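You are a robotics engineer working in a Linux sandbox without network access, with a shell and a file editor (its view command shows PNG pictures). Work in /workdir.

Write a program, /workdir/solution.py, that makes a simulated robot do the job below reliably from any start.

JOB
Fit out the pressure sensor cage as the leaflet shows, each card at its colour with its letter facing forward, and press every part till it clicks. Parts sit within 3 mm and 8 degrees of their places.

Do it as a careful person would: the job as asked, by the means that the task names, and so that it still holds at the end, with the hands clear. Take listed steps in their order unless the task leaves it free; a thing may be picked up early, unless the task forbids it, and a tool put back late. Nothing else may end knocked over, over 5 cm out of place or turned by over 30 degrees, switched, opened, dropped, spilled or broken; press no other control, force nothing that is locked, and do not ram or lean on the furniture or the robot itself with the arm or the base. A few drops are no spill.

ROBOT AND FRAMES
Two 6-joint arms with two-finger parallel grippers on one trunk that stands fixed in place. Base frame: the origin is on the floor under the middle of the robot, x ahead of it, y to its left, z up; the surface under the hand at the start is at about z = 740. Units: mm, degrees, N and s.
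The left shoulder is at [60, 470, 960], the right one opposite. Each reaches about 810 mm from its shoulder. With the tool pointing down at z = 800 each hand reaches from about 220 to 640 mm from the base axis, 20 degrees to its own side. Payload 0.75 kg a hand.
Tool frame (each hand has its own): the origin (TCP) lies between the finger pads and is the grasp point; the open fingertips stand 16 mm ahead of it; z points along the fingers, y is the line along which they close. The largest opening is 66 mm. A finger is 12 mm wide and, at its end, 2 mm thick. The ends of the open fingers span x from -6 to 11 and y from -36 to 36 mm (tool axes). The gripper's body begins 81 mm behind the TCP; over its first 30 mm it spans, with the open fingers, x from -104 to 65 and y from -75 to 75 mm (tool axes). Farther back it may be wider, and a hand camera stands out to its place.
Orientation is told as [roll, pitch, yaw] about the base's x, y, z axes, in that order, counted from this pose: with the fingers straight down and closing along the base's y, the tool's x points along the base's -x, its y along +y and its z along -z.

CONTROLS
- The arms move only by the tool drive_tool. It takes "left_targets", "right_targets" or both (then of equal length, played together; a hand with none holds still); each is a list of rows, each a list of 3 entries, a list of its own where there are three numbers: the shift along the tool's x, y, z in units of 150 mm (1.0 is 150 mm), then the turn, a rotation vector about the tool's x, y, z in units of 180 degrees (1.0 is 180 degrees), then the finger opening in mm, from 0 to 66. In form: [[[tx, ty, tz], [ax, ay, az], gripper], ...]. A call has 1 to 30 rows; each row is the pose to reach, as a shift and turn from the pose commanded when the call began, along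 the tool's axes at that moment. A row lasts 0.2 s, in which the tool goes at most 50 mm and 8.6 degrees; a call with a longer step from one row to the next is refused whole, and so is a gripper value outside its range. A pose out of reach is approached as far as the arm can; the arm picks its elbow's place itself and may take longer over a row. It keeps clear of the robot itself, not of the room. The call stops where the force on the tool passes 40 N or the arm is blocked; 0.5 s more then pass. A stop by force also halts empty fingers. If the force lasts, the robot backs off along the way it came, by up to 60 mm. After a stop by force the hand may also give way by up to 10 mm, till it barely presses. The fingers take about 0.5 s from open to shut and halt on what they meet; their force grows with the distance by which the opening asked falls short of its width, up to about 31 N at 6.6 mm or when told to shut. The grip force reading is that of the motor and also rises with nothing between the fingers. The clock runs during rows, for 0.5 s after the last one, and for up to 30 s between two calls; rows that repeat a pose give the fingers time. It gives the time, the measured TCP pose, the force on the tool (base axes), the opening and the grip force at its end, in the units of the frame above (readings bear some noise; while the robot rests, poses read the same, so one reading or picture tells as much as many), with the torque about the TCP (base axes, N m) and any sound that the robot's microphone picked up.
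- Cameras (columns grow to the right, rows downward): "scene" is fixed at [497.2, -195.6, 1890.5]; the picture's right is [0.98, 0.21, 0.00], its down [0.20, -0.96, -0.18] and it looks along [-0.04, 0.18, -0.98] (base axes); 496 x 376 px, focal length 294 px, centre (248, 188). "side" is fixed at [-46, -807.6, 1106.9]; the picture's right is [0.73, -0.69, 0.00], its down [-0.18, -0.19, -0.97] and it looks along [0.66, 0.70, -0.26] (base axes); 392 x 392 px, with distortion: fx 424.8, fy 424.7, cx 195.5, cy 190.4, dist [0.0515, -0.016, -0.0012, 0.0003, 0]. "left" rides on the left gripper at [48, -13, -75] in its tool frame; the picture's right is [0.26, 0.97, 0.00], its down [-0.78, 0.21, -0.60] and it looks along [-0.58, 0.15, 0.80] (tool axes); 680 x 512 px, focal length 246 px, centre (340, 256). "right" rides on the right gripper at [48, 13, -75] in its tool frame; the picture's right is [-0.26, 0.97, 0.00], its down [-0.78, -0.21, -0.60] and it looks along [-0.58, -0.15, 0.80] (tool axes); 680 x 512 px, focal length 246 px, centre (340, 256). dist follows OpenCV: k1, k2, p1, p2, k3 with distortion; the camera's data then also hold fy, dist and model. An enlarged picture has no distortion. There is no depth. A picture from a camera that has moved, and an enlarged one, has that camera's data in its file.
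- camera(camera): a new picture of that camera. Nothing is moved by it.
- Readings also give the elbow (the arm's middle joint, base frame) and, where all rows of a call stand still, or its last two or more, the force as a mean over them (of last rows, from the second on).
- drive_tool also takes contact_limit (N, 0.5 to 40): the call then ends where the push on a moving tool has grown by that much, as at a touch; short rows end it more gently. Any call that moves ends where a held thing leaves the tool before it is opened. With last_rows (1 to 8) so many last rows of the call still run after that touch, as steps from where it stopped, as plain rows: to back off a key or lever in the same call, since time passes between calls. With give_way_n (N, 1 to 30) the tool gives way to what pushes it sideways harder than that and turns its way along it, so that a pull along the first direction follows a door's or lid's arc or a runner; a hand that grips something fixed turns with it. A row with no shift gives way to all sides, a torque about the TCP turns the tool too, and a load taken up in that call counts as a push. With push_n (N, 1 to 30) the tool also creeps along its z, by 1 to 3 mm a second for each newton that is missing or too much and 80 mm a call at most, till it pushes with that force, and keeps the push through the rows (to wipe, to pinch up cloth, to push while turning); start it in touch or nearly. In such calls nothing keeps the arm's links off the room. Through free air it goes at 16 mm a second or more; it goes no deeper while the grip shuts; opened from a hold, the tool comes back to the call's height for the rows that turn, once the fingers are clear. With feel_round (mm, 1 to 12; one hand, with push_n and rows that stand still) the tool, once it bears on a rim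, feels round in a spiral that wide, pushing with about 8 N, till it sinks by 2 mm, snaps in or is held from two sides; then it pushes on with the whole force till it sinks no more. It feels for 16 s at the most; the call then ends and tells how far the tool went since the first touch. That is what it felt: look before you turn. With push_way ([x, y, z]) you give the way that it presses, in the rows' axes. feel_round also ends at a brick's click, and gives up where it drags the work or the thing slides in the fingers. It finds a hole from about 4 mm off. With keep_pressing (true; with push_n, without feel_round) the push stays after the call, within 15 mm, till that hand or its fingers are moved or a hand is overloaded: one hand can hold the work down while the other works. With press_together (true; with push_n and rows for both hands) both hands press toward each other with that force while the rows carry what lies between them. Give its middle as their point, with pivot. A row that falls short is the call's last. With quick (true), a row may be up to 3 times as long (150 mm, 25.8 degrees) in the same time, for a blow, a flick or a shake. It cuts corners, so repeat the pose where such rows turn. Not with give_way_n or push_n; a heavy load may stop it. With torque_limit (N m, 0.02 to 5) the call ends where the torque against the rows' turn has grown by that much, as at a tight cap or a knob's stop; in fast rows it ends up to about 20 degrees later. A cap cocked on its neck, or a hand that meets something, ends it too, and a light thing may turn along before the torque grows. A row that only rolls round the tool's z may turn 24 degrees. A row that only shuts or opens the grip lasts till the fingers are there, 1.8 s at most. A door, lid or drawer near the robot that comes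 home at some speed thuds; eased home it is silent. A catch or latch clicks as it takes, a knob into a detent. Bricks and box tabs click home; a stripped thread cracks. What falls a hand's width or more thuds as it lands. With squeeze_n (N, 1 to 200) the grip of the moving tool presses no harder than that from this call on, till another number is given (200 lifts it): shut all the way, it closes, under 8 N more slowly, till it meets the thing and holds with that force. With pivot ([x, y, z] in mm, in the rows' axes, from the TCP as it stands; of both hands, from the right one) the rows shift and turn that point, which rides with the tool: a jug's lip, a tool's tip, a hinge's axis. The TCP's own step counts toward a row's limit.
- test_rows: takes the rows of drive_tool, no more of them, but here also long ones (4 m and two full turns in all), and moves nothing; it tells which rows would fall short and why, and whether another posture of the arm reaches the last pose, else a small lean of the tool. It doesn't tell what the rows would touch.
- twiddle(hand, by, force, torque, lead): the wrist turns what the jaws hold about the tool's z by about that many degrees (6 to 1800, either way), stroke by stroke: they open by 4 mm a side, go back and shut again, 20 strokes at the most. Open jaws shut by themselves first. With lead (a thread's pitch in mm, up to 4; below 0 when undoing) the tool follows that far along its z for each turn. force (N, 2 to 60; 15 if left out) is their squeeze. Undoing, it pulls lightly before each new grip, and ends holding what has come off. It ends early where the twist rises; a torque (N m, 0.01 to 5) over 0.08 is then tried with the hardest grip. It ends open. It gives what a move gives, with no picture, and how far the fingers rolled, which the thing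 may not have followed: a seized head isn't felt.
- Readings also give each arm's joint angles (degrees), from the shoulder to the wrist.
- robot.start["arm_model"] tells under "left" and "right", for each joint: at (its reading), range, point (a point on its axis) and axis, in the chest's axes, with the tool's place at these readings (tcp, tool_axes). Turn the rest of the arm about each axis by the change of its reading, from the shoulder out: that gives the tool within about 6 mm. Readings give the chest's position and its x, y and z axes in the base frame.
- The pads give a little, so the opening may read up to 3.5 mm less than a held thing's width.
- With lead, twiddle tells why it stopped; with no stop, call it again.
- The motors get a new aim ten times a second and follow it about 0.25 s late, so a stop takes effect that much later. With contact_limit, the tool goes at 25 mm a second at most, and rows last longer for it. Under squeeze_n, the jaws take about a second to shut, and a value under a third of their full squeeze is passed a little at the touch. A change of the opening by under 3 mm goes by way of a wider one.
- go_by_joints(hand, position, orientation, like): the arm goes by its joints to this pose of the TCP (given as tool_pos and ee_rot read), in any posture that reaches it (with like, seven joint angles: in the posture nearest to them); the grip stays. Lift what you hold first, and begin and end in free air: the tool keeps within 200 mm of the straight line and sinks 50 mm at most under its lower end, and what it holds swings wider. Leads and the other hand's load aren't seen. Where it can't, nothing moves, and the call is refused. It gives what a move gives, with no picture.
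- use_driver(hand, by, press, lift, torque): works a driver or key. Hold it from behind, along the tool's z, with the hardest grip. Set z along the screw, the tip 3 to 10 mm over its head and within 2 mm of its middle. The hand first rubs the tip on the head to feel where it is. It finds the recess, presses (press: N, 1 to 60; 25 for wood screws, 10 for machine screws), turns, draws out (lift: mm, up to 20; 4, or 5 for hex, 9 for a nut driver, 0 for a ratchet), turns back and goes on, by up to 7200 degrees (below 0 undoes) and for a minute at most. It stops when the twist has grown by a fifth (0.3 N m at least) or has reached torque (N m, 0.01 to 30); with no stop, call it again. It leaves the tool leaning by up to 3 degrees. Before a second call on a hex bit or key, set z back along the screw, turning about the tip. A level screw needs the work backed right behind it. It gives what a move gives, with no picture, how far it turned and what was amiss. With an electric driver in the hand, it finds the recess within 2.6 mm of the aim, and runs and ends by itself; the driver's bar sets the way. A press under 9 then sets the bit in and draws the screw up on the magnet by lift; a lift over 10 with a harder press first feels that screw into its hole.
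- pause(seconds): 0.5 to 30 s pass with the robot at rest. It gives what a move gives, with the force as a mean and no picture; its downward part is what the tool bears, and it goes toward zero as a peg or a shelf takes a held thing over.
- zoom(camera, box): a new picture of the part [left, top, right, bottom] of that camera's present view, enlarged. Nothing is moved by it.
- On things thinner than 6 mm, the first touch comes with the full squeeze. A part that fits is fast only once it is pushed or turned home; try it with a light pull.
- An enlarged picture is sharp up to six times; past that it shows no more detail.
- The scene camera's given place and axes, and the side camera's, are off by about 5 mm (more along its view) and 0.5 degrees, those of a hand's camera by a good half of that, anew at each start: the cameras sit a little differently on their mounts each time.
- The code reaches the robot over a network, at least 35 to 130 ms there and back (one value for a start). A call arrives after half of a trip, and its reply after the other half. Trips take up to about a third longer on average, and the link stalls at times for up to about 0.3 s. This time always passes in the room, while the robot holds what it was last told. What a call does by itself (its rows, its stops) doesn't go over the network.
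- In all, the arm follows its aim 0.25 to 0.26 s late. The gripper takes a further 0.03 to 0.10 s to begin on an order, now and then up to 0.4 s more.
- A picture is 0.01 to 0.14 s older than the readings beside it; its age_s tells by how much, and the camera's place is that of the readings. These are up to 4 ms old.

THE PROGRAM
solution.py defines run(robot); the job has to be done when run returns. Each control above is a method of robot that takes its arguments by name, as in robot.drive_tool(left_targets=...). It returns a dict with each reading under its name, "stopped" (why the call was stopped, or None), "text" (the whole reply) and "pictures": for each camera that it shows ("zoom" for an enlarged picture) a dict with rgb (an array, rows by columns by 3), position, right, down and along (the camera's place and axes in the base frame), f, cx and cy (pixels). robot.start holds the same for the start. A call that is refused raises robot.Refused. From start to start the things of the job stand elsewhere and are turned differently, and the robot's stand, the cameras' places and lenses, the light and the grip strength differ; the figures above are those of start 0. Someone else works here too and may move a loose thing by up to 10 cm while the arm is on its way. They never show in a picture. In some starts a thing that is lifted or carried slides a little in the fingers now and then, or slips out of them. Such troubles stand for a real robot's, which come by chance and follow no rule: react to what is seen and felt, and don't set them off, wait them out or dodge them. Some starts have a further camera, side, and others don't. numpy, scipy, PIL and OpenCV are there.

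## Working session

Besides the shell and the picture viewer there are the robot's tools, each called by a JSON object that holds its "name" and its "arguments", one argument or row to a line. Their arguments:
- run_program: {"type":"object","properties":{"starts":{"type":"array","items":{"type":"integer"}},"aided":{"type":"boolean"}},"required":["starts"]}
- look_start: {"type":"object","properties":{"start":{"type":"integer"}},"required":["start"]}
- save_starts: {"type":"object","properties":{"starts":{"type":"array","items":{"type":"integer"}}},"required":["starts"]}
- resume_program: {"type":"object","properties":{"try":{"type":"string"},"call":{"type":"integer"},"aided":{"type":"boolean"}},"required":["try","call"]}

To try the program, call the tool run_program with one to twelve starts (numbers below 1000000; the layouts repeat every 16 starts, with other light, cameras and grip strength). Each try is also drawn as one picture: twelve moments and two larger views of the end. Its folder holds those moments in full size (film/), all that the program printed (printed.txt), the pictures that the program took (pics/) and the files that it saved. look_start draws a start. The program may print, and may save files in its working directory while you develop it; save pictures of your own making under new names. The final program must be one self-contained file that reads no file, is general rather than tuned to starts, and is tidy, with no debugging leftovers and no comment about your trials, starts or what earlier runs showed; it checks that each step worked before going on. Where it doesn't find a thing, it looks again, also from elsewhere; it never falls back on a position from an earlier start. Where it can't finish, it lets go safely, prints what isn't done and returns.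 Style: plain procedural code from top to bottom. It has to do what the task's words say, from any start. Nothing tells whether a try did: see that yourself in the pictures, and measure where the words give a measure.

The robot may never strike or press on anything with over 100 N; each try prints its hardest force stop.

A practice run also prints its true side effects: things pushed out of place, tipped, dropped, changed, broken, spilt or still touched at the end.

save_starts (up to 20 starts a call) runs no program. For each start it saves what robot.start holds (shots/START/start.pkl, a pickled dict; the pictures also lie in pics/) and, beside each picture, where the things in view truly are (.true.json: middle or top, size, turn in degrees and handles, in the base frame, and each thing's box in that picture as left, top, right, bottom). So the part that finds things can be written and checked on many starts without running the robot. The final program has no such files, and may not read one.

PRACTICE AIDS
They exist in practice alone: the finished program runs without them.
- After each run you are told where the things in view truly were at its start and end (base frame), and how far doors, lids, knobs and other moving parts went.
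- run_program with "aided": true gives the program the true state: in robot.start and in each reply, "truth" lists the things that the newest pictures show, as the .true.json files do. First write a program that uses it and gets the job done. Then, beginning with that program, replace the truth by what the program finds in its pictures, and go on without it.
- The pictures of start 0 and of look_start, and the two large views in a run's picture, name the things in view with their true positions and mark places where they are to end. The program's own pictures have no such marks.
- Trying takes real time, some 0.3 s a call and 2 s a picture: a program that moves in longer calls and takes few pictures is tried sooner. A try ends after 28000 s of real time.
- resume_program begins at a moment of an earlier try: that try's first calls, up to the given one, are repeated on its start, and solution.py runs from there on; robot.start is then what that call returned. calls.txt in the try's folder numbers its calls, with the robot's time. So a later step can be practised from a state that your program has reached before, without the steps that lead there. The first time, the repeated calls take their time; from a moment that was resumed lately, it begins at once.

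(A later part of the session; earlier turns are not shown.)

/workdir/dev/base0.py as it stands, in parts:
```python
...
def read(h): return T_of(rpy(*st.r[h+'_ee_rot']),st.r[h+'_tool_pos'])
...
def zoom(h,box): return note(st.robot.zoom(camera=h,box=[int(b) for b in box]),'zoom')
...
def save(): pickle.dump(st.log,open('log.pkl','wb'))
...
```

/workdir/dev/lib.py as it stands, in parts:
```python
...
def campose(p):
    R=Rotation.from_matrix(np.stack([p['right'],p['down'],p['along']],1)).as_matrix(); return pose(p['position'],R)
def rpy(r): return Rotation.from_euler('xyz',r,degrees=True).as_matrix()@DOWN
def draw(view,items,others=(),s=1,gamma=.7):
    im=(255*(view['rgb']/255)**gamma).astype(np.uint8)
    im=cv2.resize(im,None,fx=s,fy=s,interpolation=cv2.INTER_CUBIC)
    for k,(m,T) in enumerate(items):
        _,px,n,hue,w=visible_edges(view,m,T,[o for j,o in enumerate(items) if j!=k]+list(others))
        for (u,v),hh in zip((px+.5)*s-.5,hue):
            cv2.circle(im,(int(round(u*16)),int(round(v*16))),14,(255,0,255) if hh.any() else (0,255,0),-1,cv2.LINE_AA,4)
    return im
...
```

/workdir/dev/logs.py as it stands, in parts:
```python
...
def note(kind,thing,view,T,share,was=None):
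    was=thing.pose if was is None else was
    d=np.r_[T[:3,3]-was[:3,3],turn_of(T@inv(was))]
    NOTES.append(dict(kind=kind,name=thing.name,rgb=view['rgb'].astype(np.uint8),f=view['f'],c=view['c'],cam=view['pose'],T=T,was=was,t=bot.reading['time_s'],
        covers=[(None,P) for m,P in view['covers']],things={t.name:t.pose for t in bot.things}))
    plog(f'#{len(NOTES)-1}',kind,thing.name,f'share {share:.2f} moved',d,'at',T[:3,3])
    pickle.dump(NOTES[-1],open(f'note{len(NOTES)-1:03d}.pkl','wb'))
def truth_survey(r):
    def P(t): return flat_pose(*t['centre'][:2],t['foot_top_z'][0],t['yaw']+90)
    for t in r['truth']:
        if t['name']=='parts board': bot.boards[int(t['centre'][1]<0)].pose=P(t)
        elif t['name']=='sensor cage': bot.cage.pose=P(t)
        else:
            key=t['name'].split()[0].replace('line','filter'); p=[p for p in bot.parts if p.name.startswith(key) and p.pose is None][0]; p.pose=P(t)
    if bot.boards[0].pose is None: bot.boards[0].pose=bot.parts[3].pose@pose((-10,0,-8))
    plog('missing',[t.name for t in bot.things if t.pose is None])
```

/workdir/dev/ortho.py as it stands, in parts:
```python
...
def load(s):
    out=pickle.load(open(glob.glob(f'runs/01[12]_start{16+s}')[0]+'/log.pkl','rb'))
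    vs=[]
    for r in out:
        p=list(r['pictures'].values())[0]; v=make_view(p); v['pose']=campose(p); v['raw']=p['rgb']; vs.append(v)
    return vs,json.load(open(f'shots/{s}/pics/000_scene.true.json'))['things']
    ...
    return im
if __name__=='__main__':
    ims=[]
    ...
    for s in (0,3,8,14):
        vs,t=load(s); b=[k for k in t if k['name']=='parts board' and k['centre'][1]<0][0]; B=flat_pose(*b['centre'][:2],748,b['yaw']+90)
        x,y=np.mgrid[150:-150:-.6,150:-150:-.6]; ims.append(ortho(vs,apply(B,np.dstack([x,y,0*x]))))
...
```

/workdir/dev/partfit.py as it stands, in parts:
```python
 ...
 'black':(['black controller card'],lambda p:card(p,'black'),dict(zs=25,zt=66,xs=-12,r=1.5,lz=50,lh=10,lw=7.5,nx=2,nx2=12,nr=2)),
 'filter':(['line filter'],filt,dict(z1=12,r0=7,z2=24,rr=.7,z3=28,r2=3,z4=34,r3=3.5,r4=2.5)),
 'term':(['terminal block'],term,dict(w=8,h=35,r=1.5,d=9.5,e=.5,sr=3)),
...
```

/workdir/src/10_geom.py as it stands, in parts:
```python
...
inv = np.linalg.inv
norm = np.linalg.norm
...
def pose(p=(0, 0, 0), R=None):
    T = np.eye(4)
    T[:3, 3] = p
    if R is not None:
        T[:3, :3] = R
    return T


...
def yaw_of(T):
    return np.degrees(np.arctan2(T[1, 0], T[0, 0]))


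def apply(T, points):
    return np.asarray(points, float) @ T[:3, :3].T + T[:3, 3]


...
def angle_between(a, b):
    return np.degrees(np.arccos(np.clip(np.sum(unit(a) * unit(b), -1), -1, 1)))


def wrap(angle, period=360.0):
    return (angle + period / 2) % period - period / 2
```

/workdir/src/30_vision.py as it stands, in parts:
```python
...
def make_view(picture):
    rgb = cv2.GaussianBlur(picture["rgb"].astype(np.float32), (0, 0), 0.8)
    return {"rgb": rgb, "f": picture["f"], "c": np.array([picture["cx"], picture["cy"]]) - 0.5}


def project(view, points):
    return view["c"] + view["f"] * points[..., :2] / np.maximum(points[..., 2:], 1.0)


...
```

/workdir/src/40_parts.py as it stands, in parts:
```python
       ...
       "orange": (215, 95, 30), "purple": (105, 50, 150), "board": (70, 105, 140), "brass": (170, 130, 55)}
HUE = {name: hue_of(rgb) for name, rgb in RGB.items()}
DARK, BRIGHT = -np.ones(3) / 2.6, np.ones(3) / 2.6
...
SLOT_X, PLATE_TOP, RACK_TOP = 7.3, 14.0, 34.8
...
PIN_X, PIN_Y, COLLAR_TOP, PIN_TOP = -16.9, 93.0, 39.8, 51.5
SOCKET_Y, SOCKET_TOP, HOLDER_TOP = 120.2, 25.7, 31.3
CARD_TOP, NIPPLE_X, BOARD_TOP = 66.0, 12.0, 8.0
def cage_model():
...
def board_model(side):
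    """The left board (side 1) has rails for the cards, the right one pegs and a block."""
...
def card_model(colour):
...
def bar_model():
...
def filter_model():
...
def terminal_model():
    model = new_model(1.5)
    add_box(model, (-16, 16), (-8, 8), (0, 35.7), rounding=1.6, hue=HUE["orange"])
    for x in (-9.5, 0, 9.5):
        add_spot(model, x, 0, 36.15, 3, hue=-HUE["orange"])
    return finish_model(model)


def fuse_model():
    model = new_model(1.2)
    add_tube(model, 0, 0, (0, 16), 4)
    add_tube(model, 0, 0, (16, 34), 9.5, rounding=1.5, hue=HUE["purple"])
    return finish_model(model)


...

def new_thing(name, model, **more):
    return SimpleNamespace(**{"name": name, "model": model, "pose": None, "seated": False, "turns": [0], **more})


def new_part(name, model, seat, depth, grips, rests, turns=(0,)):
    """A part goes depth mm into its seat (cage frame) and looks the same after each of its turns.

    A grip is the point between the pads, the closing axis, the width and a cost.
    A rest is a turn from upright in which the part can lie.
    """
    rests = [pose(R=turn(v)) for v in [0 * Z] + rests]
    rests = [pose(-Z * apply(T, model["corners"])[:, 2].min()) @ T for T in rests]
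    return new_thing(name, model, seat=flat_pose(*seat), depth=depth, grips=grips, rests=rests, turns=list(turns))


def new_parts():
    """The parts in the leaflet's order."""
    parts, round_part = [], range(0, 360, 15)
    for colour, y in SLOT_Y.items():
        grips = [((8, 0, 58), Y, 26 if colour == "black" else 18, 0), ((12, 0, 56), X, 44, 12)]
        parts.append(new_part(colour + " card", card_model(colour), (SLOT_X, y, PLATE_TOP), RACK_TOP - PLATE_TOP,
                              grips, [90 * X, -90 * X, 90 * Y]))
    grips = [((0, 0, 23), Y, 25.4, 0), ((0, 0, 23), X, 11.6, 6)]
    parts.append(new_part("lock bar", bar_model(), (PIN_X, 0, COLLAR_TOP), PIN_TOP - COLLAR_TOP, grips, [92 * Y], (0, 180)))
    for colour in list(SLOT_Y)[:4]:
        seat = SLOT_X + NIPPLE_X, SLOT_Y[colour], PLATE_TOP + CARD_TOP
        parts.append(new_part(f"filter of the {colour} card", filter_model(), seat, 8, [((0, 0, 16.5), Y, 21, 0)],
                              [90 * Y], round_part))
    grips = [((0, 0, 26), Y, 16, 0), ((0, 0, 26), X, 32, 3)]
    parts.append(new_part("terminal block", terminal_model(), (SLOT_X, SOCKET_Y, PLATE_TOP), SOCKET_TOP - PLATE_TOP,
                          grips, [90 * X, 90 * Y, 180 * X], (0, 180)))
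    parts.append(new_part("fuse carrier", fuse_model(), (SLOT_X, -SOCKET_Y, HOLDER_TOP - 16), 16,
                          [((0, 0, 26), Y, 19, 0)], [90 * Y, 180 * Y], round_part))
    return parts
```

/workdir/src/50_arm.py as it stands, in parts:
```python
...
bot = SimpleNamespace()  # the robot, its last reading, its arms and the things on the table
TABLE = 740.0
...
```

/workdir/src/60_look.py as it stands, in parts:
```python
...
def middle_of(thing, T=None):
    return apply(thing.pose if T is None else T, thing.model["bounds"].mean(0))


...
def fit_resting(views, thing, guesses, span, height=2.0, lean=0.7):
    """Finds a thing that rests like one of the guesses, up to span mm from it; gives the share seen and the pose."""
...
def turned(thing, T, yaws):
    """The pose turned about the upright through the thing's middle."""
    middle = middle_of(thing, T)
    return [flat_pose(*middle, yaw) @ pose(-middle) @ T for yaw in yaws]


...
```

View /workdir/dev/m.png

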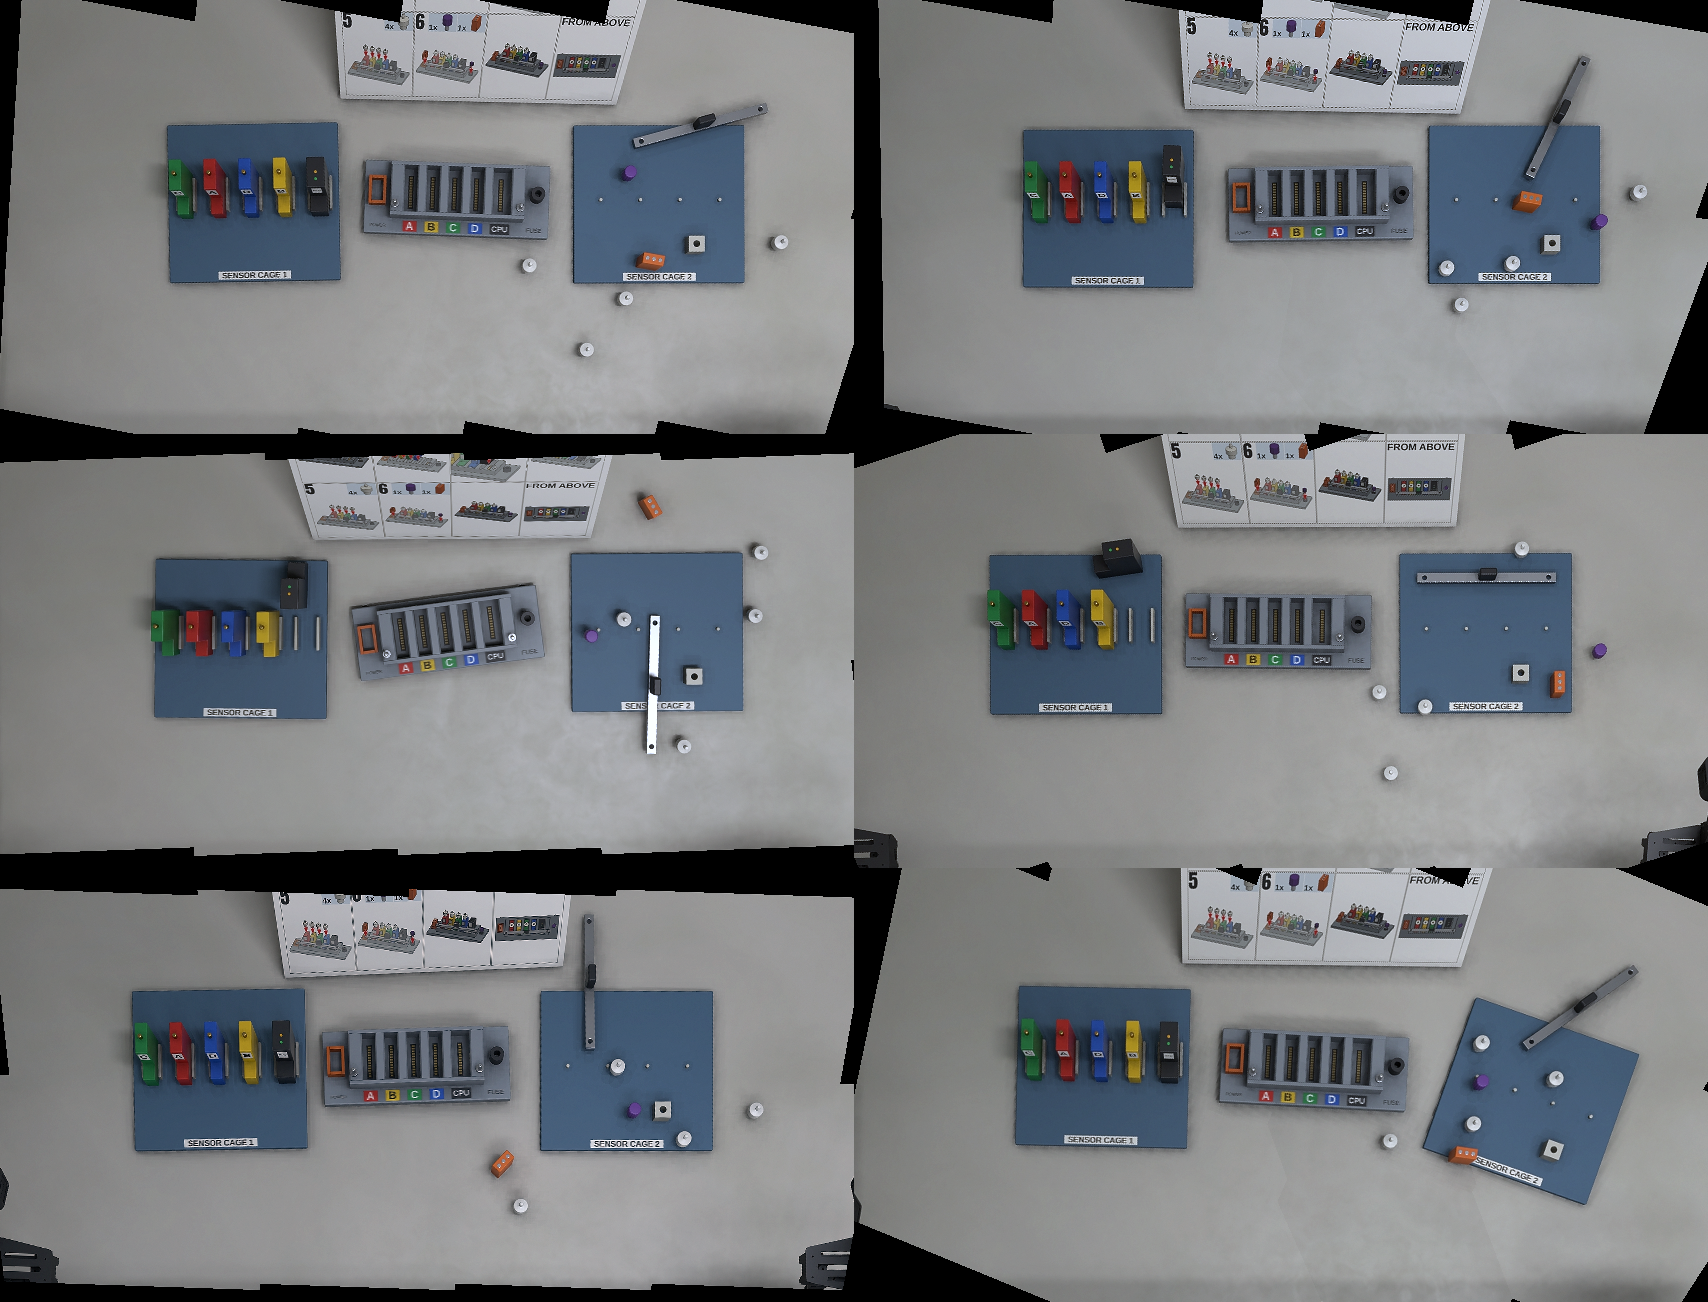

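```bash
cd /workdir && python - <<'E'
s=open('src/40_parts.py').read()
old=s[s.index("def new_thing"):s.index("def new_part(")]
new='''def new_thing(name, model, colour, **more):
    """The colour is what its biggest patch looks like beside a table of grey 140."""
    usual = {"pose": None, "seated": False, "turns": [0], "rests": [np.eye(4)]}
    return SimpleNamespace(name=name, model=model, colour=np.array(SHADE[colour]), **{**usual, **more})


'''
s=s.replace(old,new)
s=s.replace("def new_part(name, model, seat,","def new_part(name, model, colour, seat,").replace("return new_thing(name, model, seat=","return new_thing(name, model, colour, seat=")
s=s.replace('card_model(colour), (SLOT_X, y, PLATE_TOP), RACK_TOP - PLATE_TOP,\n                              grips,','card_model(colour), colour, (SLOT_X, y, PLATE_TOP),\n                              RACK_TOP - PLATE_TOP, grips,')
s=s.replace('bar_model(), (PIN_X, 0, COLLAR_TOP), PIN_TOP - COLLAR_TOP, grips, [92 * Y], (0, 180)))','bar_model(), "black", (PIN_X, 0, COLLAR_TOP), PIN_TOP - COLLAR_TOP,\n                          grips, [92 * Y], (0, 180)))')
s=s.replace('filter_model(), seat, 8, [((0, 0, 16.5), Y, 21, 0)],\n                              [90','filter_model(), "white", seat, 8,\n                              [((0, 0, 16.5), Y, 21, 0)], [90')
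s=s.replace('terminal_model(), (SLOT_X, SOCKET_Y, PLATE_TOP), SOCKET_TOP - PLATE_TOP,\n                          grips,','terminal_model(), "orange", (SLOT_X, SOCKET_Y, PLATE_TOP),\n                          SOCKET_TOP - PLATE_TOP, grips,')
s=s.replace('fuse_model(), (SLOT_X','fuse_model(), "purple", (SLOT_X')
s=s.replace('''HUE = {name''','''SHADE = {"red": (129, 35, 32), "yellow": (163, 136, 31), "green": (33, 94, 52), "blue": (33, 62, 138),
         "orange": (180, 92, 45), "purple": (92, 58, 135), "board": (66, 88, 114), "black": (34, 36, 40),
         "white": (195, 199, 207), "grey": (100, 107, 122)}
HUE = {name''')
open('src/40_parts.py','w').write(s)
E
cat > src/65_find.py <<'E'


# ---------------------------------------------------------------- finding things on the table

CELL = 2.0
PLAN = np.dstack([*np.mgrid[190:880:CELL, -660:660:CELL], np.full((345, 660), TABLE + 15)])  # a grid over the table


def scene_view():
    """The scene camera's picture at four times its size, sharp where it shows the table."""
    picture = bot.robot.camera(camera="scene")["pictures"]["scene"]
    axes = Rotation.from_matrix(np.transpose([picture[key] for key in ("right", "down", "along")])).as_matrix()
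    camera, (height, width) = pose(picture["position"], axes), picture["rgb"].shape[:2]
    rgb = cv2.resize(picture["rgb"], None, fx=4, fy=4, interpolation=cv2.INTER_CUBIC)
    tiles = project(make_view(picture), apply(inv(camera), PLAN[15:-25, 30:-30])) * 4 // (width, height)
    for i, j in np.unique(np.clip(tiles, 0, 3).reshape(-1, 2), axis=0).astype(int).tolist():
        box = [i * width // 4, j * height // 4, (i + 1) * width // 4, (j + 1) * height // 4]
        tile = bot.robot.zoom(camera="scene", box=box)["pictures"]["zoom"]["rgb"]
        rgb[j * height:(j + 1) * height, i * width:(i + 1) * width] = cv2.resize(tile, (width, height))
    return {**make_view({"rgb": rgb, **{key: 4 * picture[key] for key in ("f", "cx", "cy")}}), "pose": camera, "covers": []}


def cropped(view, point, radius):
    """The piece of the view within so many mm of the point."""
    seen = apply(inv(view["pose"]), point)
    half = radius * view["f"] / max(seen[2], 30)
    size = view["rgb"].shape[1::-1]
    low = np.clip(project(view, seen) - half, 0, np.subtract(size, 16)).astype(int)
    high = np.clip(project(view, seen) + half, low + 16, size).astype(int)
    return {**view, "rgb": view["rgb"][low[1]:high[1], low[0]:high[0]], "c": view["c"] - low}


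def seen_from_above(view):
    """The view on the table's grid, with the table made grey; what it doesn't show is grey too."""
    pixels = project(view, apply(inv(view["pose"]), PLAN)).astype(np.float32)
    plan = cv2.remap(view["rgb"], pixels, None, cv2.INTER_LINEAR, borderValue=(-999,) * 3)
    shown = plan[..., 0] > 0
    return np.where(shown[..., None], plan * 140 / np.median(plan[shown], axis=0), 140).astype(np.float32)


def shadow_of(view, thing):
    """The cells of the grid that the thing covers in the view."""
    eye, corners = view["pose"][:3, 3], apply(thing.pose, thing.model["corners"])
    cells = (eye + (corners - eye) * (PLAN[0, 0, 2] - eye[2]) / (corners[:, 2:] - eye[2]) - PLAN[0, 0]) / CELL
    mask = np.zeros(PLAN.shape[:2], np.uint8)
    return cv2.fillConvexPoly(mask, cv2.convexHull(cells[:, 1::-1].round().astype(np.int32)), 1) > 0


def likely_spots(view, plan, thing, count):
    """Where the plan has patches of the thing's colour that no other thing accounts for: (likeness, point) pairs."""
    logs = np.log(plan + 25)
    change = logs - np.log(thing.colour + 25)
    lighter = change.mean(2)
    like = np.exp(-np.sum((change - lighter[..., None]) ** 2, 2) / 0.25 ** 2 - (lighter / 0.45) ** 2)
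    if thing.colour.min() > 140:
        grey = logs.mean(2)
        like *= np.clip((grey - cv2.morphologyEx(grey, cv2.MORPH_OPEN, np.ones((15, 15))) - 0.05) / 0.2, 0, 1)
    for other in [bot.cage] + bot.parts:
        if other is not thing and other.pose is not None:
            like[shadow_of(view, other)] = 0
    size = np.sort(np.ptp(thing.model["bounds"], axis=0))[:2].mean()
    like = cv2.GaussianBlur(like, (0, 0), 0.3 * size / CELL)
    peaks = np.argwhere((like == cv2.dilate(like, np.ones((int(1.5 * size / CELL),) * 2))) & (like > 0.12))
    return sorted(((like[i, j], PLAN[i, j]) for i, j in peaks), key=lambda pair: -pair[0])[:count]


def floor_at(point):
    """The height of the table or the board at the point."""
    boards = [board for board in bot.boards if board.pose is not None]
    return TABLE + BOARD_TOP * any(np.all(np.abs(apply(inv(b.pose), point)[:2]) < (121, 131)) for b in boards)


def recognise(view, thing, spot, span):
    """Fits the thing near the spot in each way that it can rest; gives the best share and pose."""
    big, eye = thing.model["radius"] > 140, view["pose"][:3, 3]
    view = cropped(view, spot, span + 1.3 * thing.model["radius"] + 10)
    fits = []
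    for rest in thing.rests:
        middle = middle_of(thing, rest)
        height = (TABLE if big else floor_at(spot)) + middle[2]
        T = pose(eye + (spot - eye) * (height - eye[2]) / (spot[2] - eye[2]) - middle) @ rest
        step = np.clip(400 / thing.model["radius"], 3, 12)
        sweep = 90 if big else 360 / len(thing.turns) if abs(rest[2, 2]) > 0.9 else 360
        yaws = np.arange(-sweep / 2, sweep / 2, step) if sweep > 15 else [0]
        fits.append(fit_resting([view], thing, turned(thing, T, yaws), span, *((6, 0.5) if big else (3, 2)))[:2])
    return max(fits, key=lambda fit: fit[0])


def find_things(view, things):
    """Gives a pose to each of the things that the view shows well enough."""
    plan = seen_from_above(view)
    for thing in things:
        big, best = thing.model["radius"] > 140, 0
        spots = likely_spots(view, plan, thing, 10 if thing.colour.min() > 140 else 4)
        spots = [(like, spot) for like, spot in spots if spot[1] * getattr(thing, "side", 0) >= 0]
        found = None
        for like, spot in spots:
            if like ** 0.3 > best:
                share, T = recognise(view, thing, spot, 60 if big else 0.3 * min(thing.model["radius"], 70) + 4)
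                note("find", thing, view, T, share, like)
                if share > 0.6 and share * like ** 0.3 > best:
                    best, found = share * like ** 0.3, T
        thing.pose = found
E
cat > dev/findtest.py <<'E'
import sys; sys.path.insert(0,'dev')
from ortho import *
import lib
CANDS=[]
lib.note=lambda kind,thing,view,T,share,like: CANDS.append((thing.name,round(share,2),round(float(like),2),T[:2,3].round()))
def big_view(vs):
    v=vs[0]; f,c=4*v['f'],4*(v['c']+.5)-.5; rgb=cv2.resize(v['raw'],None,fx=4,fy=4,interpolation=cv2.INTER_CUBIC)
    u,w=np.meshgrid(np.arange(1984),np.arange(1504)); rays=np.dstack([(u-c[0])/f,(w-c[1])/f,0*u+1.])*1000
    for t in vs[1:]:
        px=project(t,rays@(inv(t['pose'])@v['pose'])[:3,:3].T).astype(np.float32); m=np.minimum(px,[495,375]-px).min(2)>2
        rgb[m]=cv2.remap(t['raw'],px,None,cv2.INTER_CUBIC)[m]
    return {**make_view(dict(rgb=rgb,f=f,cx=c[0]+.5,cy=c[1]+.5)),'pose':v['pose'],'covers':[]}
def one(s):
    vs,tr=load(s); view=big_view(vs); t0=time.time(); CANDS.clear()
    bot.cage=new_thing('cage',cage_model(),'grey'); bot.parts=new_parts(); bot.boards=[new_thing('board',board_model(k),'board',side=k) for k in(1,-1)]
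    bot.things=[bot.cage]+bot.boards+bot.parts
    order=sorted(bot.things,key=lambda t:t.colour.min()>140)
    find_things(view,order); out=f'{s} {time.time()-t0:.0f}s '; errs=[]
    for t in bot.things:
        key={'cage':'sensor cage','board':'parts board','filter':'line filter'}.get(t.name.split()[0],t.name.split()[0])
        c=[k for k in CANDS if k[0]==t.name]
        if t.pose is None: out+=f'\n  MISSING {t.name} {c}'; continue
        m=middle_of(t); k=min([k for k in tr if k['name'].startswith(key)],key=lambda k:norm(m-k['centre']))
        errs.append((t,k,m-k['centre'],c))
    off=np.median([e[2] for e in errs],0); out+=f'off {off[:2].round()} ' 
    for t,k,e,c in errs:
        tilt=angle_between(t.pose[:3,2],Z); dy=wrap(yaw_of(t.pose)-k['yaw']-90,360/len(t.turns)) if tilt<45 and len(t.turns)<3 else 0
        sh=min(c,key=lambda c:norm(c[3]-t.pose[:2,3]))[1]; others=[x[1] for x in c if norm(x[3]-t.pose[:2,3])>15 and min(norm(x[3]-np.array(k['centre'][:2])) for k in tr if k['name'].startswith(t.name.split()[0].replace('filter','line').replace('cage','sensor').replace('board','parts')))>35]
        out+=f'{sh:.2f}'+(f'({max(others):.2f})' if others and max(others)>.55 else '')+' '
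        if norm((e-off)[:2])>7 or abs(e[2])>4 or abs(dy)>5 or abs(tilt-k['tilt'])>15: out+=f'\n  BAD {t.name} {(e-off*[1,1,0]).round()} dyaw {dy:.0f} tilt {tilt:.0f}/{k["tilt"]} '
    im=draw(view,[(t.model,inv(view['pose'])@t.pose) for t in bot.things if t.pose is not None]); Image.fromarray(im).save(f'/tmp/find{s}.png')
    return out
if __name__=='__main__':
    from multiprocessing import Pool
    print('\n'.join(Pool(4).map(one,[int(a) for a in sys.argv[1:]] or range(16))))
E
nproc; export OMP_NUM_THREADS=1 OPENBLAS_NUM_THREADS=1; time python dev/findtest.py
```

```text
2
0 26s 
  MISSING cage [('cage', np.float64(0.49), 0.8, array([576., -15.])), ('cage', np.float64(0.16), 0.77, array([ 204., -495.])), ('cage', np.float64(0.19), 0.77, array([123., 428.])), ('cage', np.float64(0.09), 0.76, array([577., 630.]))]off [-1. -3.] 0.98 0.98 0.87 0.92 
  BAD yellow card [25. -0. -0.] dyaw -180 tilt 0/0 0.84 0.76 1.00(0.63) 0.99 0.91(0.74) 0.88(0.74) 0.86(0.76) 0.74(0.76) 
  BAD filter of the blue card [367. 203.  -6.] dyaw 0 tilt 90/0 1.00 
  BAD terminal block [-1.  1. -0.] dyaw 0 tilt 179/0 1.00 
1 28s 
  MISSING cage [('cage', np.float64(0.37), 0.8, array([ 579., -110.])), ('cage', np.float64(0.06), 0.76, array([835., 607.])), ('cage', np.float64(0.04), 0.76, array([613., 532.])), ('cage', np.float64(0.45), 0.74, array([589.,  15.]))]off [-1. -2.] 0.99 
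  BAD board [  4. 615. -11.] dyaw 1 tilt 0/0 0.95(0.99) 
  BAD board [ 2. -1. -9.] dyaw 0 tilt 0/0 0.91 0.95 0.86 0.87 0.90 0.96 0.69(0.61) 
  BAD filter of the red card [297. -15.  -0.] dyaw 0 tilt 1/0 0.61(0.59) 
  BAD filter of the yellow card [368. 162.   0.] dyaw 0 tilt 0/0 0.71(0.59) 
  BAD filter of the green card [309.  47.  -0.] dyaw 0 tilt 1/0 0.68(0.59) 
  BAD filter of the blue card [284. 198.  -0.] dyaw 0 tilt 1/0 0.99 0.83 
2 24s 
  MISSING cage [('cage', np.float64(0.55), 0.77, array([590., -64.])), ('cage', np.float64(0.18), 0.77, array([ 215., -431.])), ('cage', np.float64(0.11), 0.77, array([239., 556.])), ('cage', np.float64(0.08), 0.76, array([632., 708.]))]
  MISSING board [('board', np.float64(0.47), 0.79, array([593., 232.])), ('board', np.float64(0.05), 0.19, array([170., 654.])), ('board', np.float64(0.96), 0.95, array([ 584., -341.]))]
  MISSING filter of the green card [('filter of the green card', np.float64(0.5), 0.97, array([ 826., -213.])), ('filter of the green card', np.float64(0.44), 0.95, array([833.,  58.])), ('filter of the green card', np.float64(0.57), 0.93, array([791.,  57.])), ('filter of the green card', np.float64(0.49), 0.9, array([880., 117.])), ('filter of the green card', np.float64(0.48), 0.89, array([ 861., -263.])), ('filter of the green card', np.float64(0.51), 0.88, array([ 756., -205.])), ('filter of the green card', np.float64(0.52), 0.87, array([ 767., -106.])), ('filter of the green card', np.float64(0.54), 0.86, array([793.,  66.])), ('filter of the green card', np.float64(0.6), 0.83, array([767., -13.])), ('filter of the green card', np.float64(0.53), 0.81, array([ 783., -160.]))]
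  MISSING filter of the blue card [('filter of the blue card', np.float64(0.5), 0.97, array([ 826., -213.])), ('filter of the blue card', np.float64(0.44), 0.95, array([833.,  58.])), ('filter of the blue card', np.float64(0.57), 0.93, array([791.,  57.])), ('filter of the blue card', np.float64(0.49), 0.9, array([880., 117.])), ('filter of the blue card', np.float64(0.48), 0.89, array([ 861., -263.])), ('filter of the blue card', np.float64(0.51), 0.88, array([ 756., -205.])), ('filter of the blue card', np.float64(0.52), 0.87, array([ 767., -106.])), ('filter of the blue card', np.float64(0.54), 0.86, array([793.,  66.])), ('filter of the blue card', np.float64(0.6), 0.83, array([767., -13.])), ('filter of the blue card', np.float64(0.53), 0.81, array([ 783., -160.]))]
  MISSING terminal block []off [11.  9.] 0.96 0.91 
  BAD red card [ 1.  0. -7.] dyaw -0 tilt 1/0 0.99 
  BAD yellow card [-1. -0. -8.] dyaw -1 tilt 0/0 0.91 
  BAD green card [ 2.  1. -8.] dyaw -0 tilt 1/0 0.91 
  BAD blue card [ 0. -0. -8.] dyaw 0 tilt 1/0 0.96 
  BAD black card [-0. -1. -7.] dyaw -1 tilt 1/0 0.91(0.67) 
  BAD lock bar [-5. -3. -6.] dyaw -1 tilt 3/4 0.65 
  BAD filter of the red card [363. 118.  -6.] dyaw 0 tilt 90/0 0.64(0.57) 
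  BAD filter of the yellow card [359.  94.  -6.] dyaw 0 tilt 90/0 0.94 
3 26s 
  MISSING cage [('cage', np.float64(0.42), 0.83, array([580., -14.])), ('cage', np.float64(0.08), 0.8, array([ 126., -395.])), ('cage', np.float64(0.16), 0.8, array([129., 520.])), ('cage', np.float64(0.09), 0.78, array([205., 290.]))]
  MISSING board [('board', np.float64(0.49), 0.75, array([573., 324.])), ('board', np.float64(0.49), 0.52, array([573., 323.])), ('board', np.float64(0.04), 0.2, array([147., 527.])), ('board', np.float64(0.89), 0.93, array([ 575., -252.]))]
  MISSING lock bar [('lock bar', np.float64(0.46), 0.81, array([ 347., -657.])), ('lock bar', np.float64(0.46), 0.71, array([182., 668.])), ('lock bar', np.float64(0.42), 0.69, array([576., -72.])), ('lock bar', np.float64(0.39), 0.58, array([619., 129.]))]off [0. 0.] 0.89 0.92 
  BAD red card [ 1.  0. -7.] dyaw 0 tilt 1/0 0.98 
  BAD yellow card [ 0.  0. -7.] dyaw 1 tilt 2/0 0.88 
  BAD green card [ 1.  0. -7.] dyaw 0 tilt 0/0 0.85 
  BAD blue card [-0. -0. -8.] dyaw 0 tilt 1/0 0.92 
  BAD black card [ 0.  0. -7.] dyaw 1 tilt 1/0 0.91(0.70) 0.90(0.74) 0.70(0.67) 
  BAD filter of the green card [ 24. 311.  -6.] dyaw 0 tilt 88/0 0.69(0.67) 
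  BAD filter of the blue card [ 24. 315.  -6.] dyaw 0 tilt 90/0 0.99 0.99 
  BAD fuse carrier [-1. -3. -8.] dyaw 0 tilt 0/0 
4 22s 
  MISSING cage [('cage', np.float64(0.46), 0.81, array([578., -15.])), ('cage', np.float64(0.09), 0.78, array([321., 644.])), ('cage', np.float64(0.13), 0.78, array([802., 539.])), ('cage', np.float64(0.06), 0.78, array([579., 648.]))]
  MISSING filter of the green card [('filter of the green card', np.float64(0.53), 0.95, array([ 829., -122.])), ('filter of the green card', np.float64(0.55), 0.93, array([864., -54.])), ('filter of the green card', np.float64(0.39), 0.89, array([839., 162.])), ('filter of the green card', np.float64(0.57), 0.88, array([861.,  85.])), ('filter of the green card', np.float64(0.56), 0.85, array([850., 183.])), ('filter of the green card', np.float64(0.5), 0.84, array([787., -58.])), ('filter of the green card', np.float64(0.48), 0.83, array([ 791., -109.])), ('filter of the green card', np.float64(0.38), 0.83, array([778., -14.])), ('filter of the green card', np.float64(0.56), 0.82, array([783., 126.])), ('filter of the green card', np.float64(0.48), 0.82, array([876., 274.]))]
  MISSING filter of the blue card [('filter of the blue card', np.float64(0.53), 0.95, array([ 829., -122.])), ('filter of the blue card', np.float64(0.55), 0.93, array([864., -54.])), ('filter of the blue card', np.float64(0.39), 0.89, array([839., 162.])), ('filter of the blue card', np.float64(0.57), 0.88, array([861.,  85.])), ('filter of the blue card', np.float64(0.56), 0.85, array([850., 183.])), ('filter of the blue card', np.float64(0.5), 0.84, array([787., -58.])), ('filter of the blue card', np.float64(0.48), 0.83, array([ 791., -109.])), ('filter of the blue card', np.float64(0.38), 0.83, array([778., -14.])), ('filter of the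 blue card', np.float64(0.56), 0.82, array([783., 126.])), ('filter of the blue card', np.float64(0.48), 0.82, array([876., 274.]))]off [8. 2.] 0.95 
  BAD board [  0. 621.  -2.] dyaw 0 tilt 0/0 0.96(0.95) 
  BAD board [ 0. -2.  8.] dyaw 1 tilt 0/0 0.94 0.99 0.93 0.95 0.90 1.00 0.65(0.60) 
  BAD filter of the red card [146.  68. -16.] dyaw 0 tilt 93/0 0.60(0.57) 
  BAD filter of the yellow card [240. 347. -14.] dyaw 0 tilt 89/0 0.97 0.98 
5 32s 
  MISSING cage [('cage', np.float64(0.39), 0.81, array([ 578., -125.])), ('cage', np.float64(0.08), 0.77, array([ 204., -482.])), ('cage', np.float64(0.05), 0.76, array([828., 603.])), ('cage', np.float64(0.19), 0.75, array([936., 176.]))]off [-5. -7.] 0.99 
  BAD board [  3.  -0. -11.] dyaw -0 tilt 0/0 0.97 
  BAD board [ 1.  0. -9.] dyaw -0 tilt 0/0 0.91 0.93 0.92 0.89 0.83(0.67) 0.89 
  BAD lock bar [ 3. -1. -8.] dyaw 0 tilt 3/4 0.74(0.72) 
  BAD filter of the red card [291.  95.  -8.] dyaw 0 tilt 1/0 0.72(0.68) 
  BAD filter of the yellow card [277. 307.  -8.] dyaw 0 tilt 0/0 0.68(0.62) 
  BAD filter of the green card [362. 271.  -8.] dyaw 0 tilt 1/0 0.67(0.62) 
  BAD filter of the blue card [302.  66.  -8.] dyaw 0 tilt 1/0 0.98 0.98 
6 28s 
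  MISSING cage [('cage', np.float64(0.45), 0.82, array([574., -85.])), ('cage', np.float64(0.13), 0.76, array([199., 555.])), ('cage', np.float64(0.09), 0.76, array([783., 554.])), ('cage', np.float64(0.05), 0.76, array([580., 641.]))]off [-3.  6.] 0.94 
  BAD board [ -1. 620. -16.] dyaw 0 tilt 0/0 0.96(0.94) 
  BAD board [ 2.  0. -9.] dyaw 0 tilt 0/0 0.91 0.98 0.84 0.85 0.90 0.97 0.86(0.74) 0.79(0.74) 0.74(0.63) 
  BAD filter of the green card [ 35. 191.  -0.] dyaw 0 tilt 1/0 0.75(0.63) 
  BAD filter of the blue card [ 35. 191.  -0.] dyaw 0 tilt 1/0 0.96 0.89 
7 27s 
  MISSING cage [('cage', np.float64(0.4), 0.8, array([ 591., -105.])), ('cage', np.float64(0.07), 0.77, array([787., 550.])), ('cage', np.float64(0.04), 0.77, array([586., 658.])), ('cage', np.float64(0.13), 0.76, array([226., 597.]))]
  MISSING filter of the red card [('filter of the red card', np.float64(0.44), 0.94, array([ 832., -217.])), ('filter of the red card', np.float64(0.52), 0.93, array([ 760., -215.])), ('filter of the red card', np.float64(0.52), 0.93, array([ 760., -205.])), ('filter of the red card', np.float64(0.53), 0.93, array([ 759., -172.])), ('filter of the red card', np.float64(0.6), 0.89, array([802.,  64.])), ('filter of the red card', np.float64(0.53), 0.88, array([860.,  53.])), ('filter of the red card', np.float64(0.57), 0.87, array([765.,   5.])), ('filter of the red card', np.float64(0.53), 0.87, array([796.,  89.])), ('filter of the red card', np.float64(0.56), 0.86, array([ 770., -203.])), ('filter of the red card', np.float64(0.52), 0.85, array([766., -76.]))]
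  MISSING filter of the yellow card [('filter of the yellow card', np.float64(0.44), 0.94, array([ 832., -217.])), ('filter of the yellow card', np.float64(0.52), 0.93, array([ 760., -215.])), ('filter of the yellow card', np.float64(0.52), 0.93, array([ 760., -205.])), ('filter of the yellow card', np.float64(0.53), 0.93, array([ 759., -172.])), ('filter of the yellow card', np.float64(0.6), 0.89, array([802.,  64.])), ('filter of the yellow card', np.float64(0.53), 0.88, array([860.,  53.])), ('filter of the yellow card', np.float64(0.57), 0.87, array([765.,   5.])), ('filter of the yellow card', np.float64(0.53), 0.87, array([796.,  89.])), ('filter of the yellow card', np.float64(0.56), 0.86, array([ 770., -203.])), ('filter of the yellow card', np.float64(0.52), 0.85, array([766., -76.]))]
  MISSING filter of the green card [('filter of the green card', np.float64(0.44), 0.94, array([ 832., -217.])), ('filter of the green card', np.float64(0.52), 0.93, array([ 760., -215.])), ('filter of the green card', np.float64(0.52), 0.93, array([ 760., -205.])), ('filter of the green card', np.float64(0.53), 0.93, array([ 759., -172.])), ('filter of the green card', np.float64(0.6), 0.89, array([802.,  64.])), ('filter of the green card', np.float64(0.53), 0.88, array([860.,  53.])), ('filter of the green card', np.float64(0.57), 0.87, array([765.,   5.])), ('filter of the green card', np.float64(0.53), 0.87, array([796.,  89.])), ('filter of the green card', np.float64(0.56), 0.86, array([ 770., -203.])), ('filter of the green card', np.float64(0.52), 0.85, array([766., -76.]))]
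  MISSING filter of the blue card [('filter of the blue card', np.float64(0.44), 0.94, array([ 832., -217.])), ('filter of the blue card', np.float64(0.52), 0.93, array([ 760., -215.])), ('filter of the blue card', np.float64(0.52), 0.93, array([ 760., -205.])), ('filter of the blue card', np.float64(0.53), 0.93, array([ 759., -172.])), ('filter of the blue card', np.float64(0.6), 0.89, array([802.,  64.])), ('filter of the blue card', np.float64(0.53), 0.88, array([860.,  53.])), ('filter of the blue card', np.float64(0.57), 0.87, array([765.,   5.])), ('filter of the blue card', np.float64(0.53), 0.87, array([796.,  89.])), ('filter of the blue card', np.float64(0.56), 0.86, array([ 770., -203.])), ('filter of the blue card', np.float64(0.52), 0.85, array([766., -76.]))]
  MISSING fuse carrier [('fuse carrier', np.float64(0.53), 0.52, array([ 579., -243.])), ('fuse carrier', np.float64(0.38), 0.2, array([797.,  26.]))]off [1. 2.] 0.95 
  BAD board [ -7. 632.  -8.] dyaw -1 tilt 0/0 0.97(0.95) 
  BAD board [ 3. -0. -7.] dyaw 0 tilt 0/0 0.78 0.84 0.76 0.77 0.78(0.68) 0.89(0.75) 1.00 
  BAD terminal block [ 3.  2. -0.] dyaw 0 tilt 180/0 
8 25s 
  MISSING cage [('cage', np.float64(0.46), 0.78, array([590., -12.])), ('cage', np.float64(0.15), 0.76, array([ 252., -686.])), ('cage', np.float64(0.23), 0.75, array([171., 554.])), ('cage', np.float64(0.19), 0.75, array([212., 669.]))]
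  MISSING board [('board', np.float64(0.58), 0.78, array([590., 327.])), ('board', np.float64(0.95), 0.94, array([ 589., -248.]))]off [12.  2.] 0.95(0.58) 
  BAD board [-1. -0. -6.] dyaw -0 tilt 1/0 0.96 
  BAD red card [-0. -0. -8.] dyaw 0 tilt 1/0 0.92 
  BAD yellow card [-0. -1. -8.] dyaw -0 tilt 1/0 0.94 
  BAD green card [ 0.  0. -8.] dyaw 1 tilt 1/0 0.92 
  BAD blue card [ 0. -1. -8.] dyaw 0 tilt 0/0 0.75(0.83) 
  BAD black card [ 0.  0. -8.] dyaw 2 tilt 1/0 0.95(0.77) 
  BAD lock bar [-1. -1. -6.] dyaw -0 tilt 4/5 0.72(0.71) 
  BAD filter of the red card [342. 311.  -6.] dyaw 0 tilt 89/0 0.71(0.63) 
  BAD filter of the yellow card [195. 279.  -6.] dyaw 0 tilt 89/0 0.63(0.63) 
  BAD filter of the green card [426. 462.  -7.] dyaw 0 tilt 91/0 0.65(0.63) 
  BAD filter of the blue card [199. 428.  -7.] dyaw 0 tilt 90/0 0.96 0.94 
  BAD fuse carrier [-1. -1. -8.] dyaw 0 tilt 0/0 
9 26s 
  MISSING cage [('cage', np.float64(0.36), 0.81, array([567., -68.])), ('cage', np.float64(0.07), 0.75, array([ 199., -461.])), ('cage', np.float64(0.05), 0.74, array([204., 386.])), ('cage', np.float64(0.07), 0.74, array([581., 717.]))]
  MISSING board [('board', np.float64(0.5), 0.78, array([557., 267.])), ('board', np.float64(0.08), 0.15, array([794., 316.])), ('board', np.float64(0.96), 0.96, array([ 568., -313.]))]off [ -8. -13.] 0.96 0.76 
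  BAD red card [ 5.  1. -8.] dyaw 0 tilt 0/0 0.78 
  BAD yellow card [ 4.  1. -7.] dyaw -0 tilt 1/0 0.83 
  BAD green card [ 5.  1. -8.] dyaw 0 tilt 1/0 0.83 
  BAD blue card [ 5.  1. -8.] dyaw -0 tilt 1/0 0.82(0.80) 
  BAD black card [ 5.  0. -7.] dyaw -0 tilt 0/0 0.94(0.67) 0.90(0.67) 0.85(0.67) 0.84(0.67) 0.70(0.67) 
  BAD filter of the blue card [-81. -37.  -7.] dyaw 0 tilt 90/0 0.99 1.00 
10 27s 
  MISSING lock bar [('lock bar', np.float64(0.3), 0.94, array([249., 591.])), ('lock bar', np.float64(0.43), 0.94, array([278., 614.])), ('lock bar', np.float64(0.5), 0.92, array([ 265., -647.])), ('lock bar', np.float64(0.42), 0.85, array([ 313., -634.]))]off [ 6. -8.] 0.64 
  BAD cage [  1. -33. -12.] dyaw 0 tilt 0/0 0.89 
  BAD board [ -0. 620.  -7.] dyaw 0 tilt 0/0 0.95(0.89) 0.92 0.98 0.87 0.87 0.89 0.71(0.67) 
  BAD filter of the red card [162. 152. -14.] dyaw 0 tilt 90/0 0.73(0.73) 
  BAD filter of the yellow card [163. 115. -14.] dyaw 0 tilt 90/0 0.73(0.70) 
  BAD filter of the green card [166. 182. -15.] dyaw 0 tilt 90/0 0.79(0.70) 0.96 1.00 
11 29s 
  MISSING cage [('cage', np.float64(0.39), 0.81, array([586., -49.])), ('cage', np.float64(0.08), 0.78, array([788., 601.])), ('cage', np.float64(0.12), 0.77, array([469., 708.])), ('cage', np.float64(0.15), 0.75, array([ 218., -530.]))]
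  MISSING black card [('black card', np.float64(0.45), 0.91, array([290., 635.])), ('black card', np.float64(0.49), 0.9, array([185., 625.])), ('black card', np.float64(0.4), 0.88, array([405., 667.])), ('black card', np.float64(0.45), 0.81, array([313., 587.]))]
  MISSING lock bar [('lock bar', np.float64(0.39), 0.96, array([398., 700.])), ('lock bar', np.float64(0.46), 0.95, array([332., 654.])), ('lock bar', np.float64(0.52), 0.94, array([200., 648.])), ('lock bar', np.float64(0.52), 0.94, array([269., 564.]))]off [ 3. -1.] 0.98 0.97 0.89 0.96 0.88 0.92 0.70(0.67) 
  BAD filter of the red card [283. 107. -14.] dyaw 0 tilt 90/0 0.67(0.66) 
  BAD filter of the yellow card [263. 378. -15.] dyaw 0 tilt 90/0 0.66(0.62) 
  BAD filter of the green card [282. 151.  -8.] dyaw 0 tilt 1/0 0.62(0.61) 
  BAD filter of the blue card [287.  93. -15.] dyaw 0 tilt 90/0 0.99 0.85 
12 24s 
  MISSING cage [('cage', np.float64(0.31), 0.81, array([ 586., -127.])), ('cage', np.float64(0.09), 0.77, array([211., 327.])), ('cage', np.float64(0.18), 0.77, array([ 209., -585.])), ('cage', np.float64(0.11), 0.75, array([608., 691.]))]off [3. 2.] 0.93 
  BAD board [  1. 620.  -4.] dyaw -0 tilt 0/0 0.95(0.93) 0.91 0.95 0.87 0.88 0.95 0.94 0.86(0.72) 0.80(0.72) 0.72(0.69) 
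  BAD filter of the green card [177.  -8.  -7.] dyaw 0 tilt 90/0 0.65(0.69) 
  BAD filter of the blue card [179. -63.  -7.] dyaw 0 tilt 90/0 1.00 
  BAD terminal block [-2.  1. -0.] dyaw 0 tilt 180/0 0.85 
13 19s 
  MISSING cage [('cage', np.float64(0.45), 0.81, array([ 592., -110.])), ('cage', np.float64(0.05), 0.76, array([824., 592.])), ('cage', np.float64(0.05), 0.75, array([623., 512.])), ('cage', np.float64(0.46), 0.74, array([587.,  15.]))]off [11.  3.] 0.91 
  BAD board [-2. -0.  4.] dyaw 0 tilt 0/0 0.96 0.92 0.92 0.85 0.84 0.89 0.90 0.86(0.64) 0.88(0.64) 0.82(0.64) 0.64(0.64) 
  BAD filter of the blue card [166. 164.  -9.] dyaw 0 tilt 1/0 1.00 0.80 
14 21s 
  MISSING cage [('cage', np.float64(0.31), 0.8, array([ 574., -115.])), ('cage', np.float64(0.09), 0.79, array([ 209., -466.])), ('cage', np.float64(0.17), 0.76, array([131., 181.])), ('cage', np.float64(0.05), 0.75, array([665., 495.]))]
  MISSING lock bar [('lock bar', np.float64(0.46), 0.96, array([374., 672.])), ('lock bar', np.float64(0.38), 0.66, array([ 628., -131.])), ('lock bar', np.float64(0.48), 0.65, array([643., -51.])), ('lock bar', np.float64(0.46), 0.65, array([641., -90.]))]off [  4. -11.] 0.98 0.88 
  BAD board [-2. -0.  4.] dyaw -0 tilt 0/0 0.91 0.89 0.89 0.86 0.86(0.61) 0.89(0.74) 0.74(0.69) 
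  BAD filter of the yellow card [248. 314.  -8.] dyaw 0 tilt 2/0 0.69(0.69) 
  BAD filter of the green card [174. 139.  -8.] dyaw 0 tilt 1/0 0.69(0.67) 
  BAD filter of the blue card [303. 219.  -0.] dyaw 0 tilt 1/0 0.99 0.85 
15 19s 
  MISSING cage [('cage', np.float64(0.45), 0.79, array([573., -99.])), ('cage', np.float64(0.12), 0.79, array([ 206., -461.])), ('cage', np.float64(0.16), 0.77, array([128., 273.])), ('cage', np.float64(0.09), 0.76, array([578., 685.]))]
  MISSING board [('board', np.float64(0.58), 0.77, array([578., 258.])), ('board', np.float64(0.32), 0.55, array([674., 275.])), ('board', np.float64(0.96), 0.92, array([ 575., -345.]))]off [2. 6.] 0.96(0.58) 0.90 
  BAD red card [ 1. -0. -8.] dyaw -0 tilt 1/0 0.92 
  BAD yellow card [ 0. -1. -8.] dyaw -0 tilt 0/0 0.91 
  BAD green card [ 1.  0. -8.] dyaw -0 tilt 1/0 0.82 
  BAD blue card [ 1. -1. -8.] dyaw -0 tilt 1/0 0.90(0.71) 
  BAD black card [ 0. -1. -8.] dyaw -0 tilt 1/0 0.93 
  BAD lock bar [-3. -3. -6.] dyaw 0 tilt 2/3 0.73(0.72) 
  BAD filter of the red card [170. 241.  -0.] dyaw 0 tilt 2/0 0.72(0.71) 
  BAD filter of the yellow card [111. 135.  -7.] dyaw 0 tilt 90/0 0.91(0.71) 0.87(0.73) 0.98 0.92 /workdir/dev/../src/65_find.py:51: RuntimeWarning: invalid value encountered in log
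  logs = np.log(plan + 25)
/workdir/dev/../src/65_find.py:51: RuntimeWarning: invalid value encountered in log
  logs = np.log(plan + 25)

real	2m11.847s
user	4m11.892s
sys	0m6.919s
```

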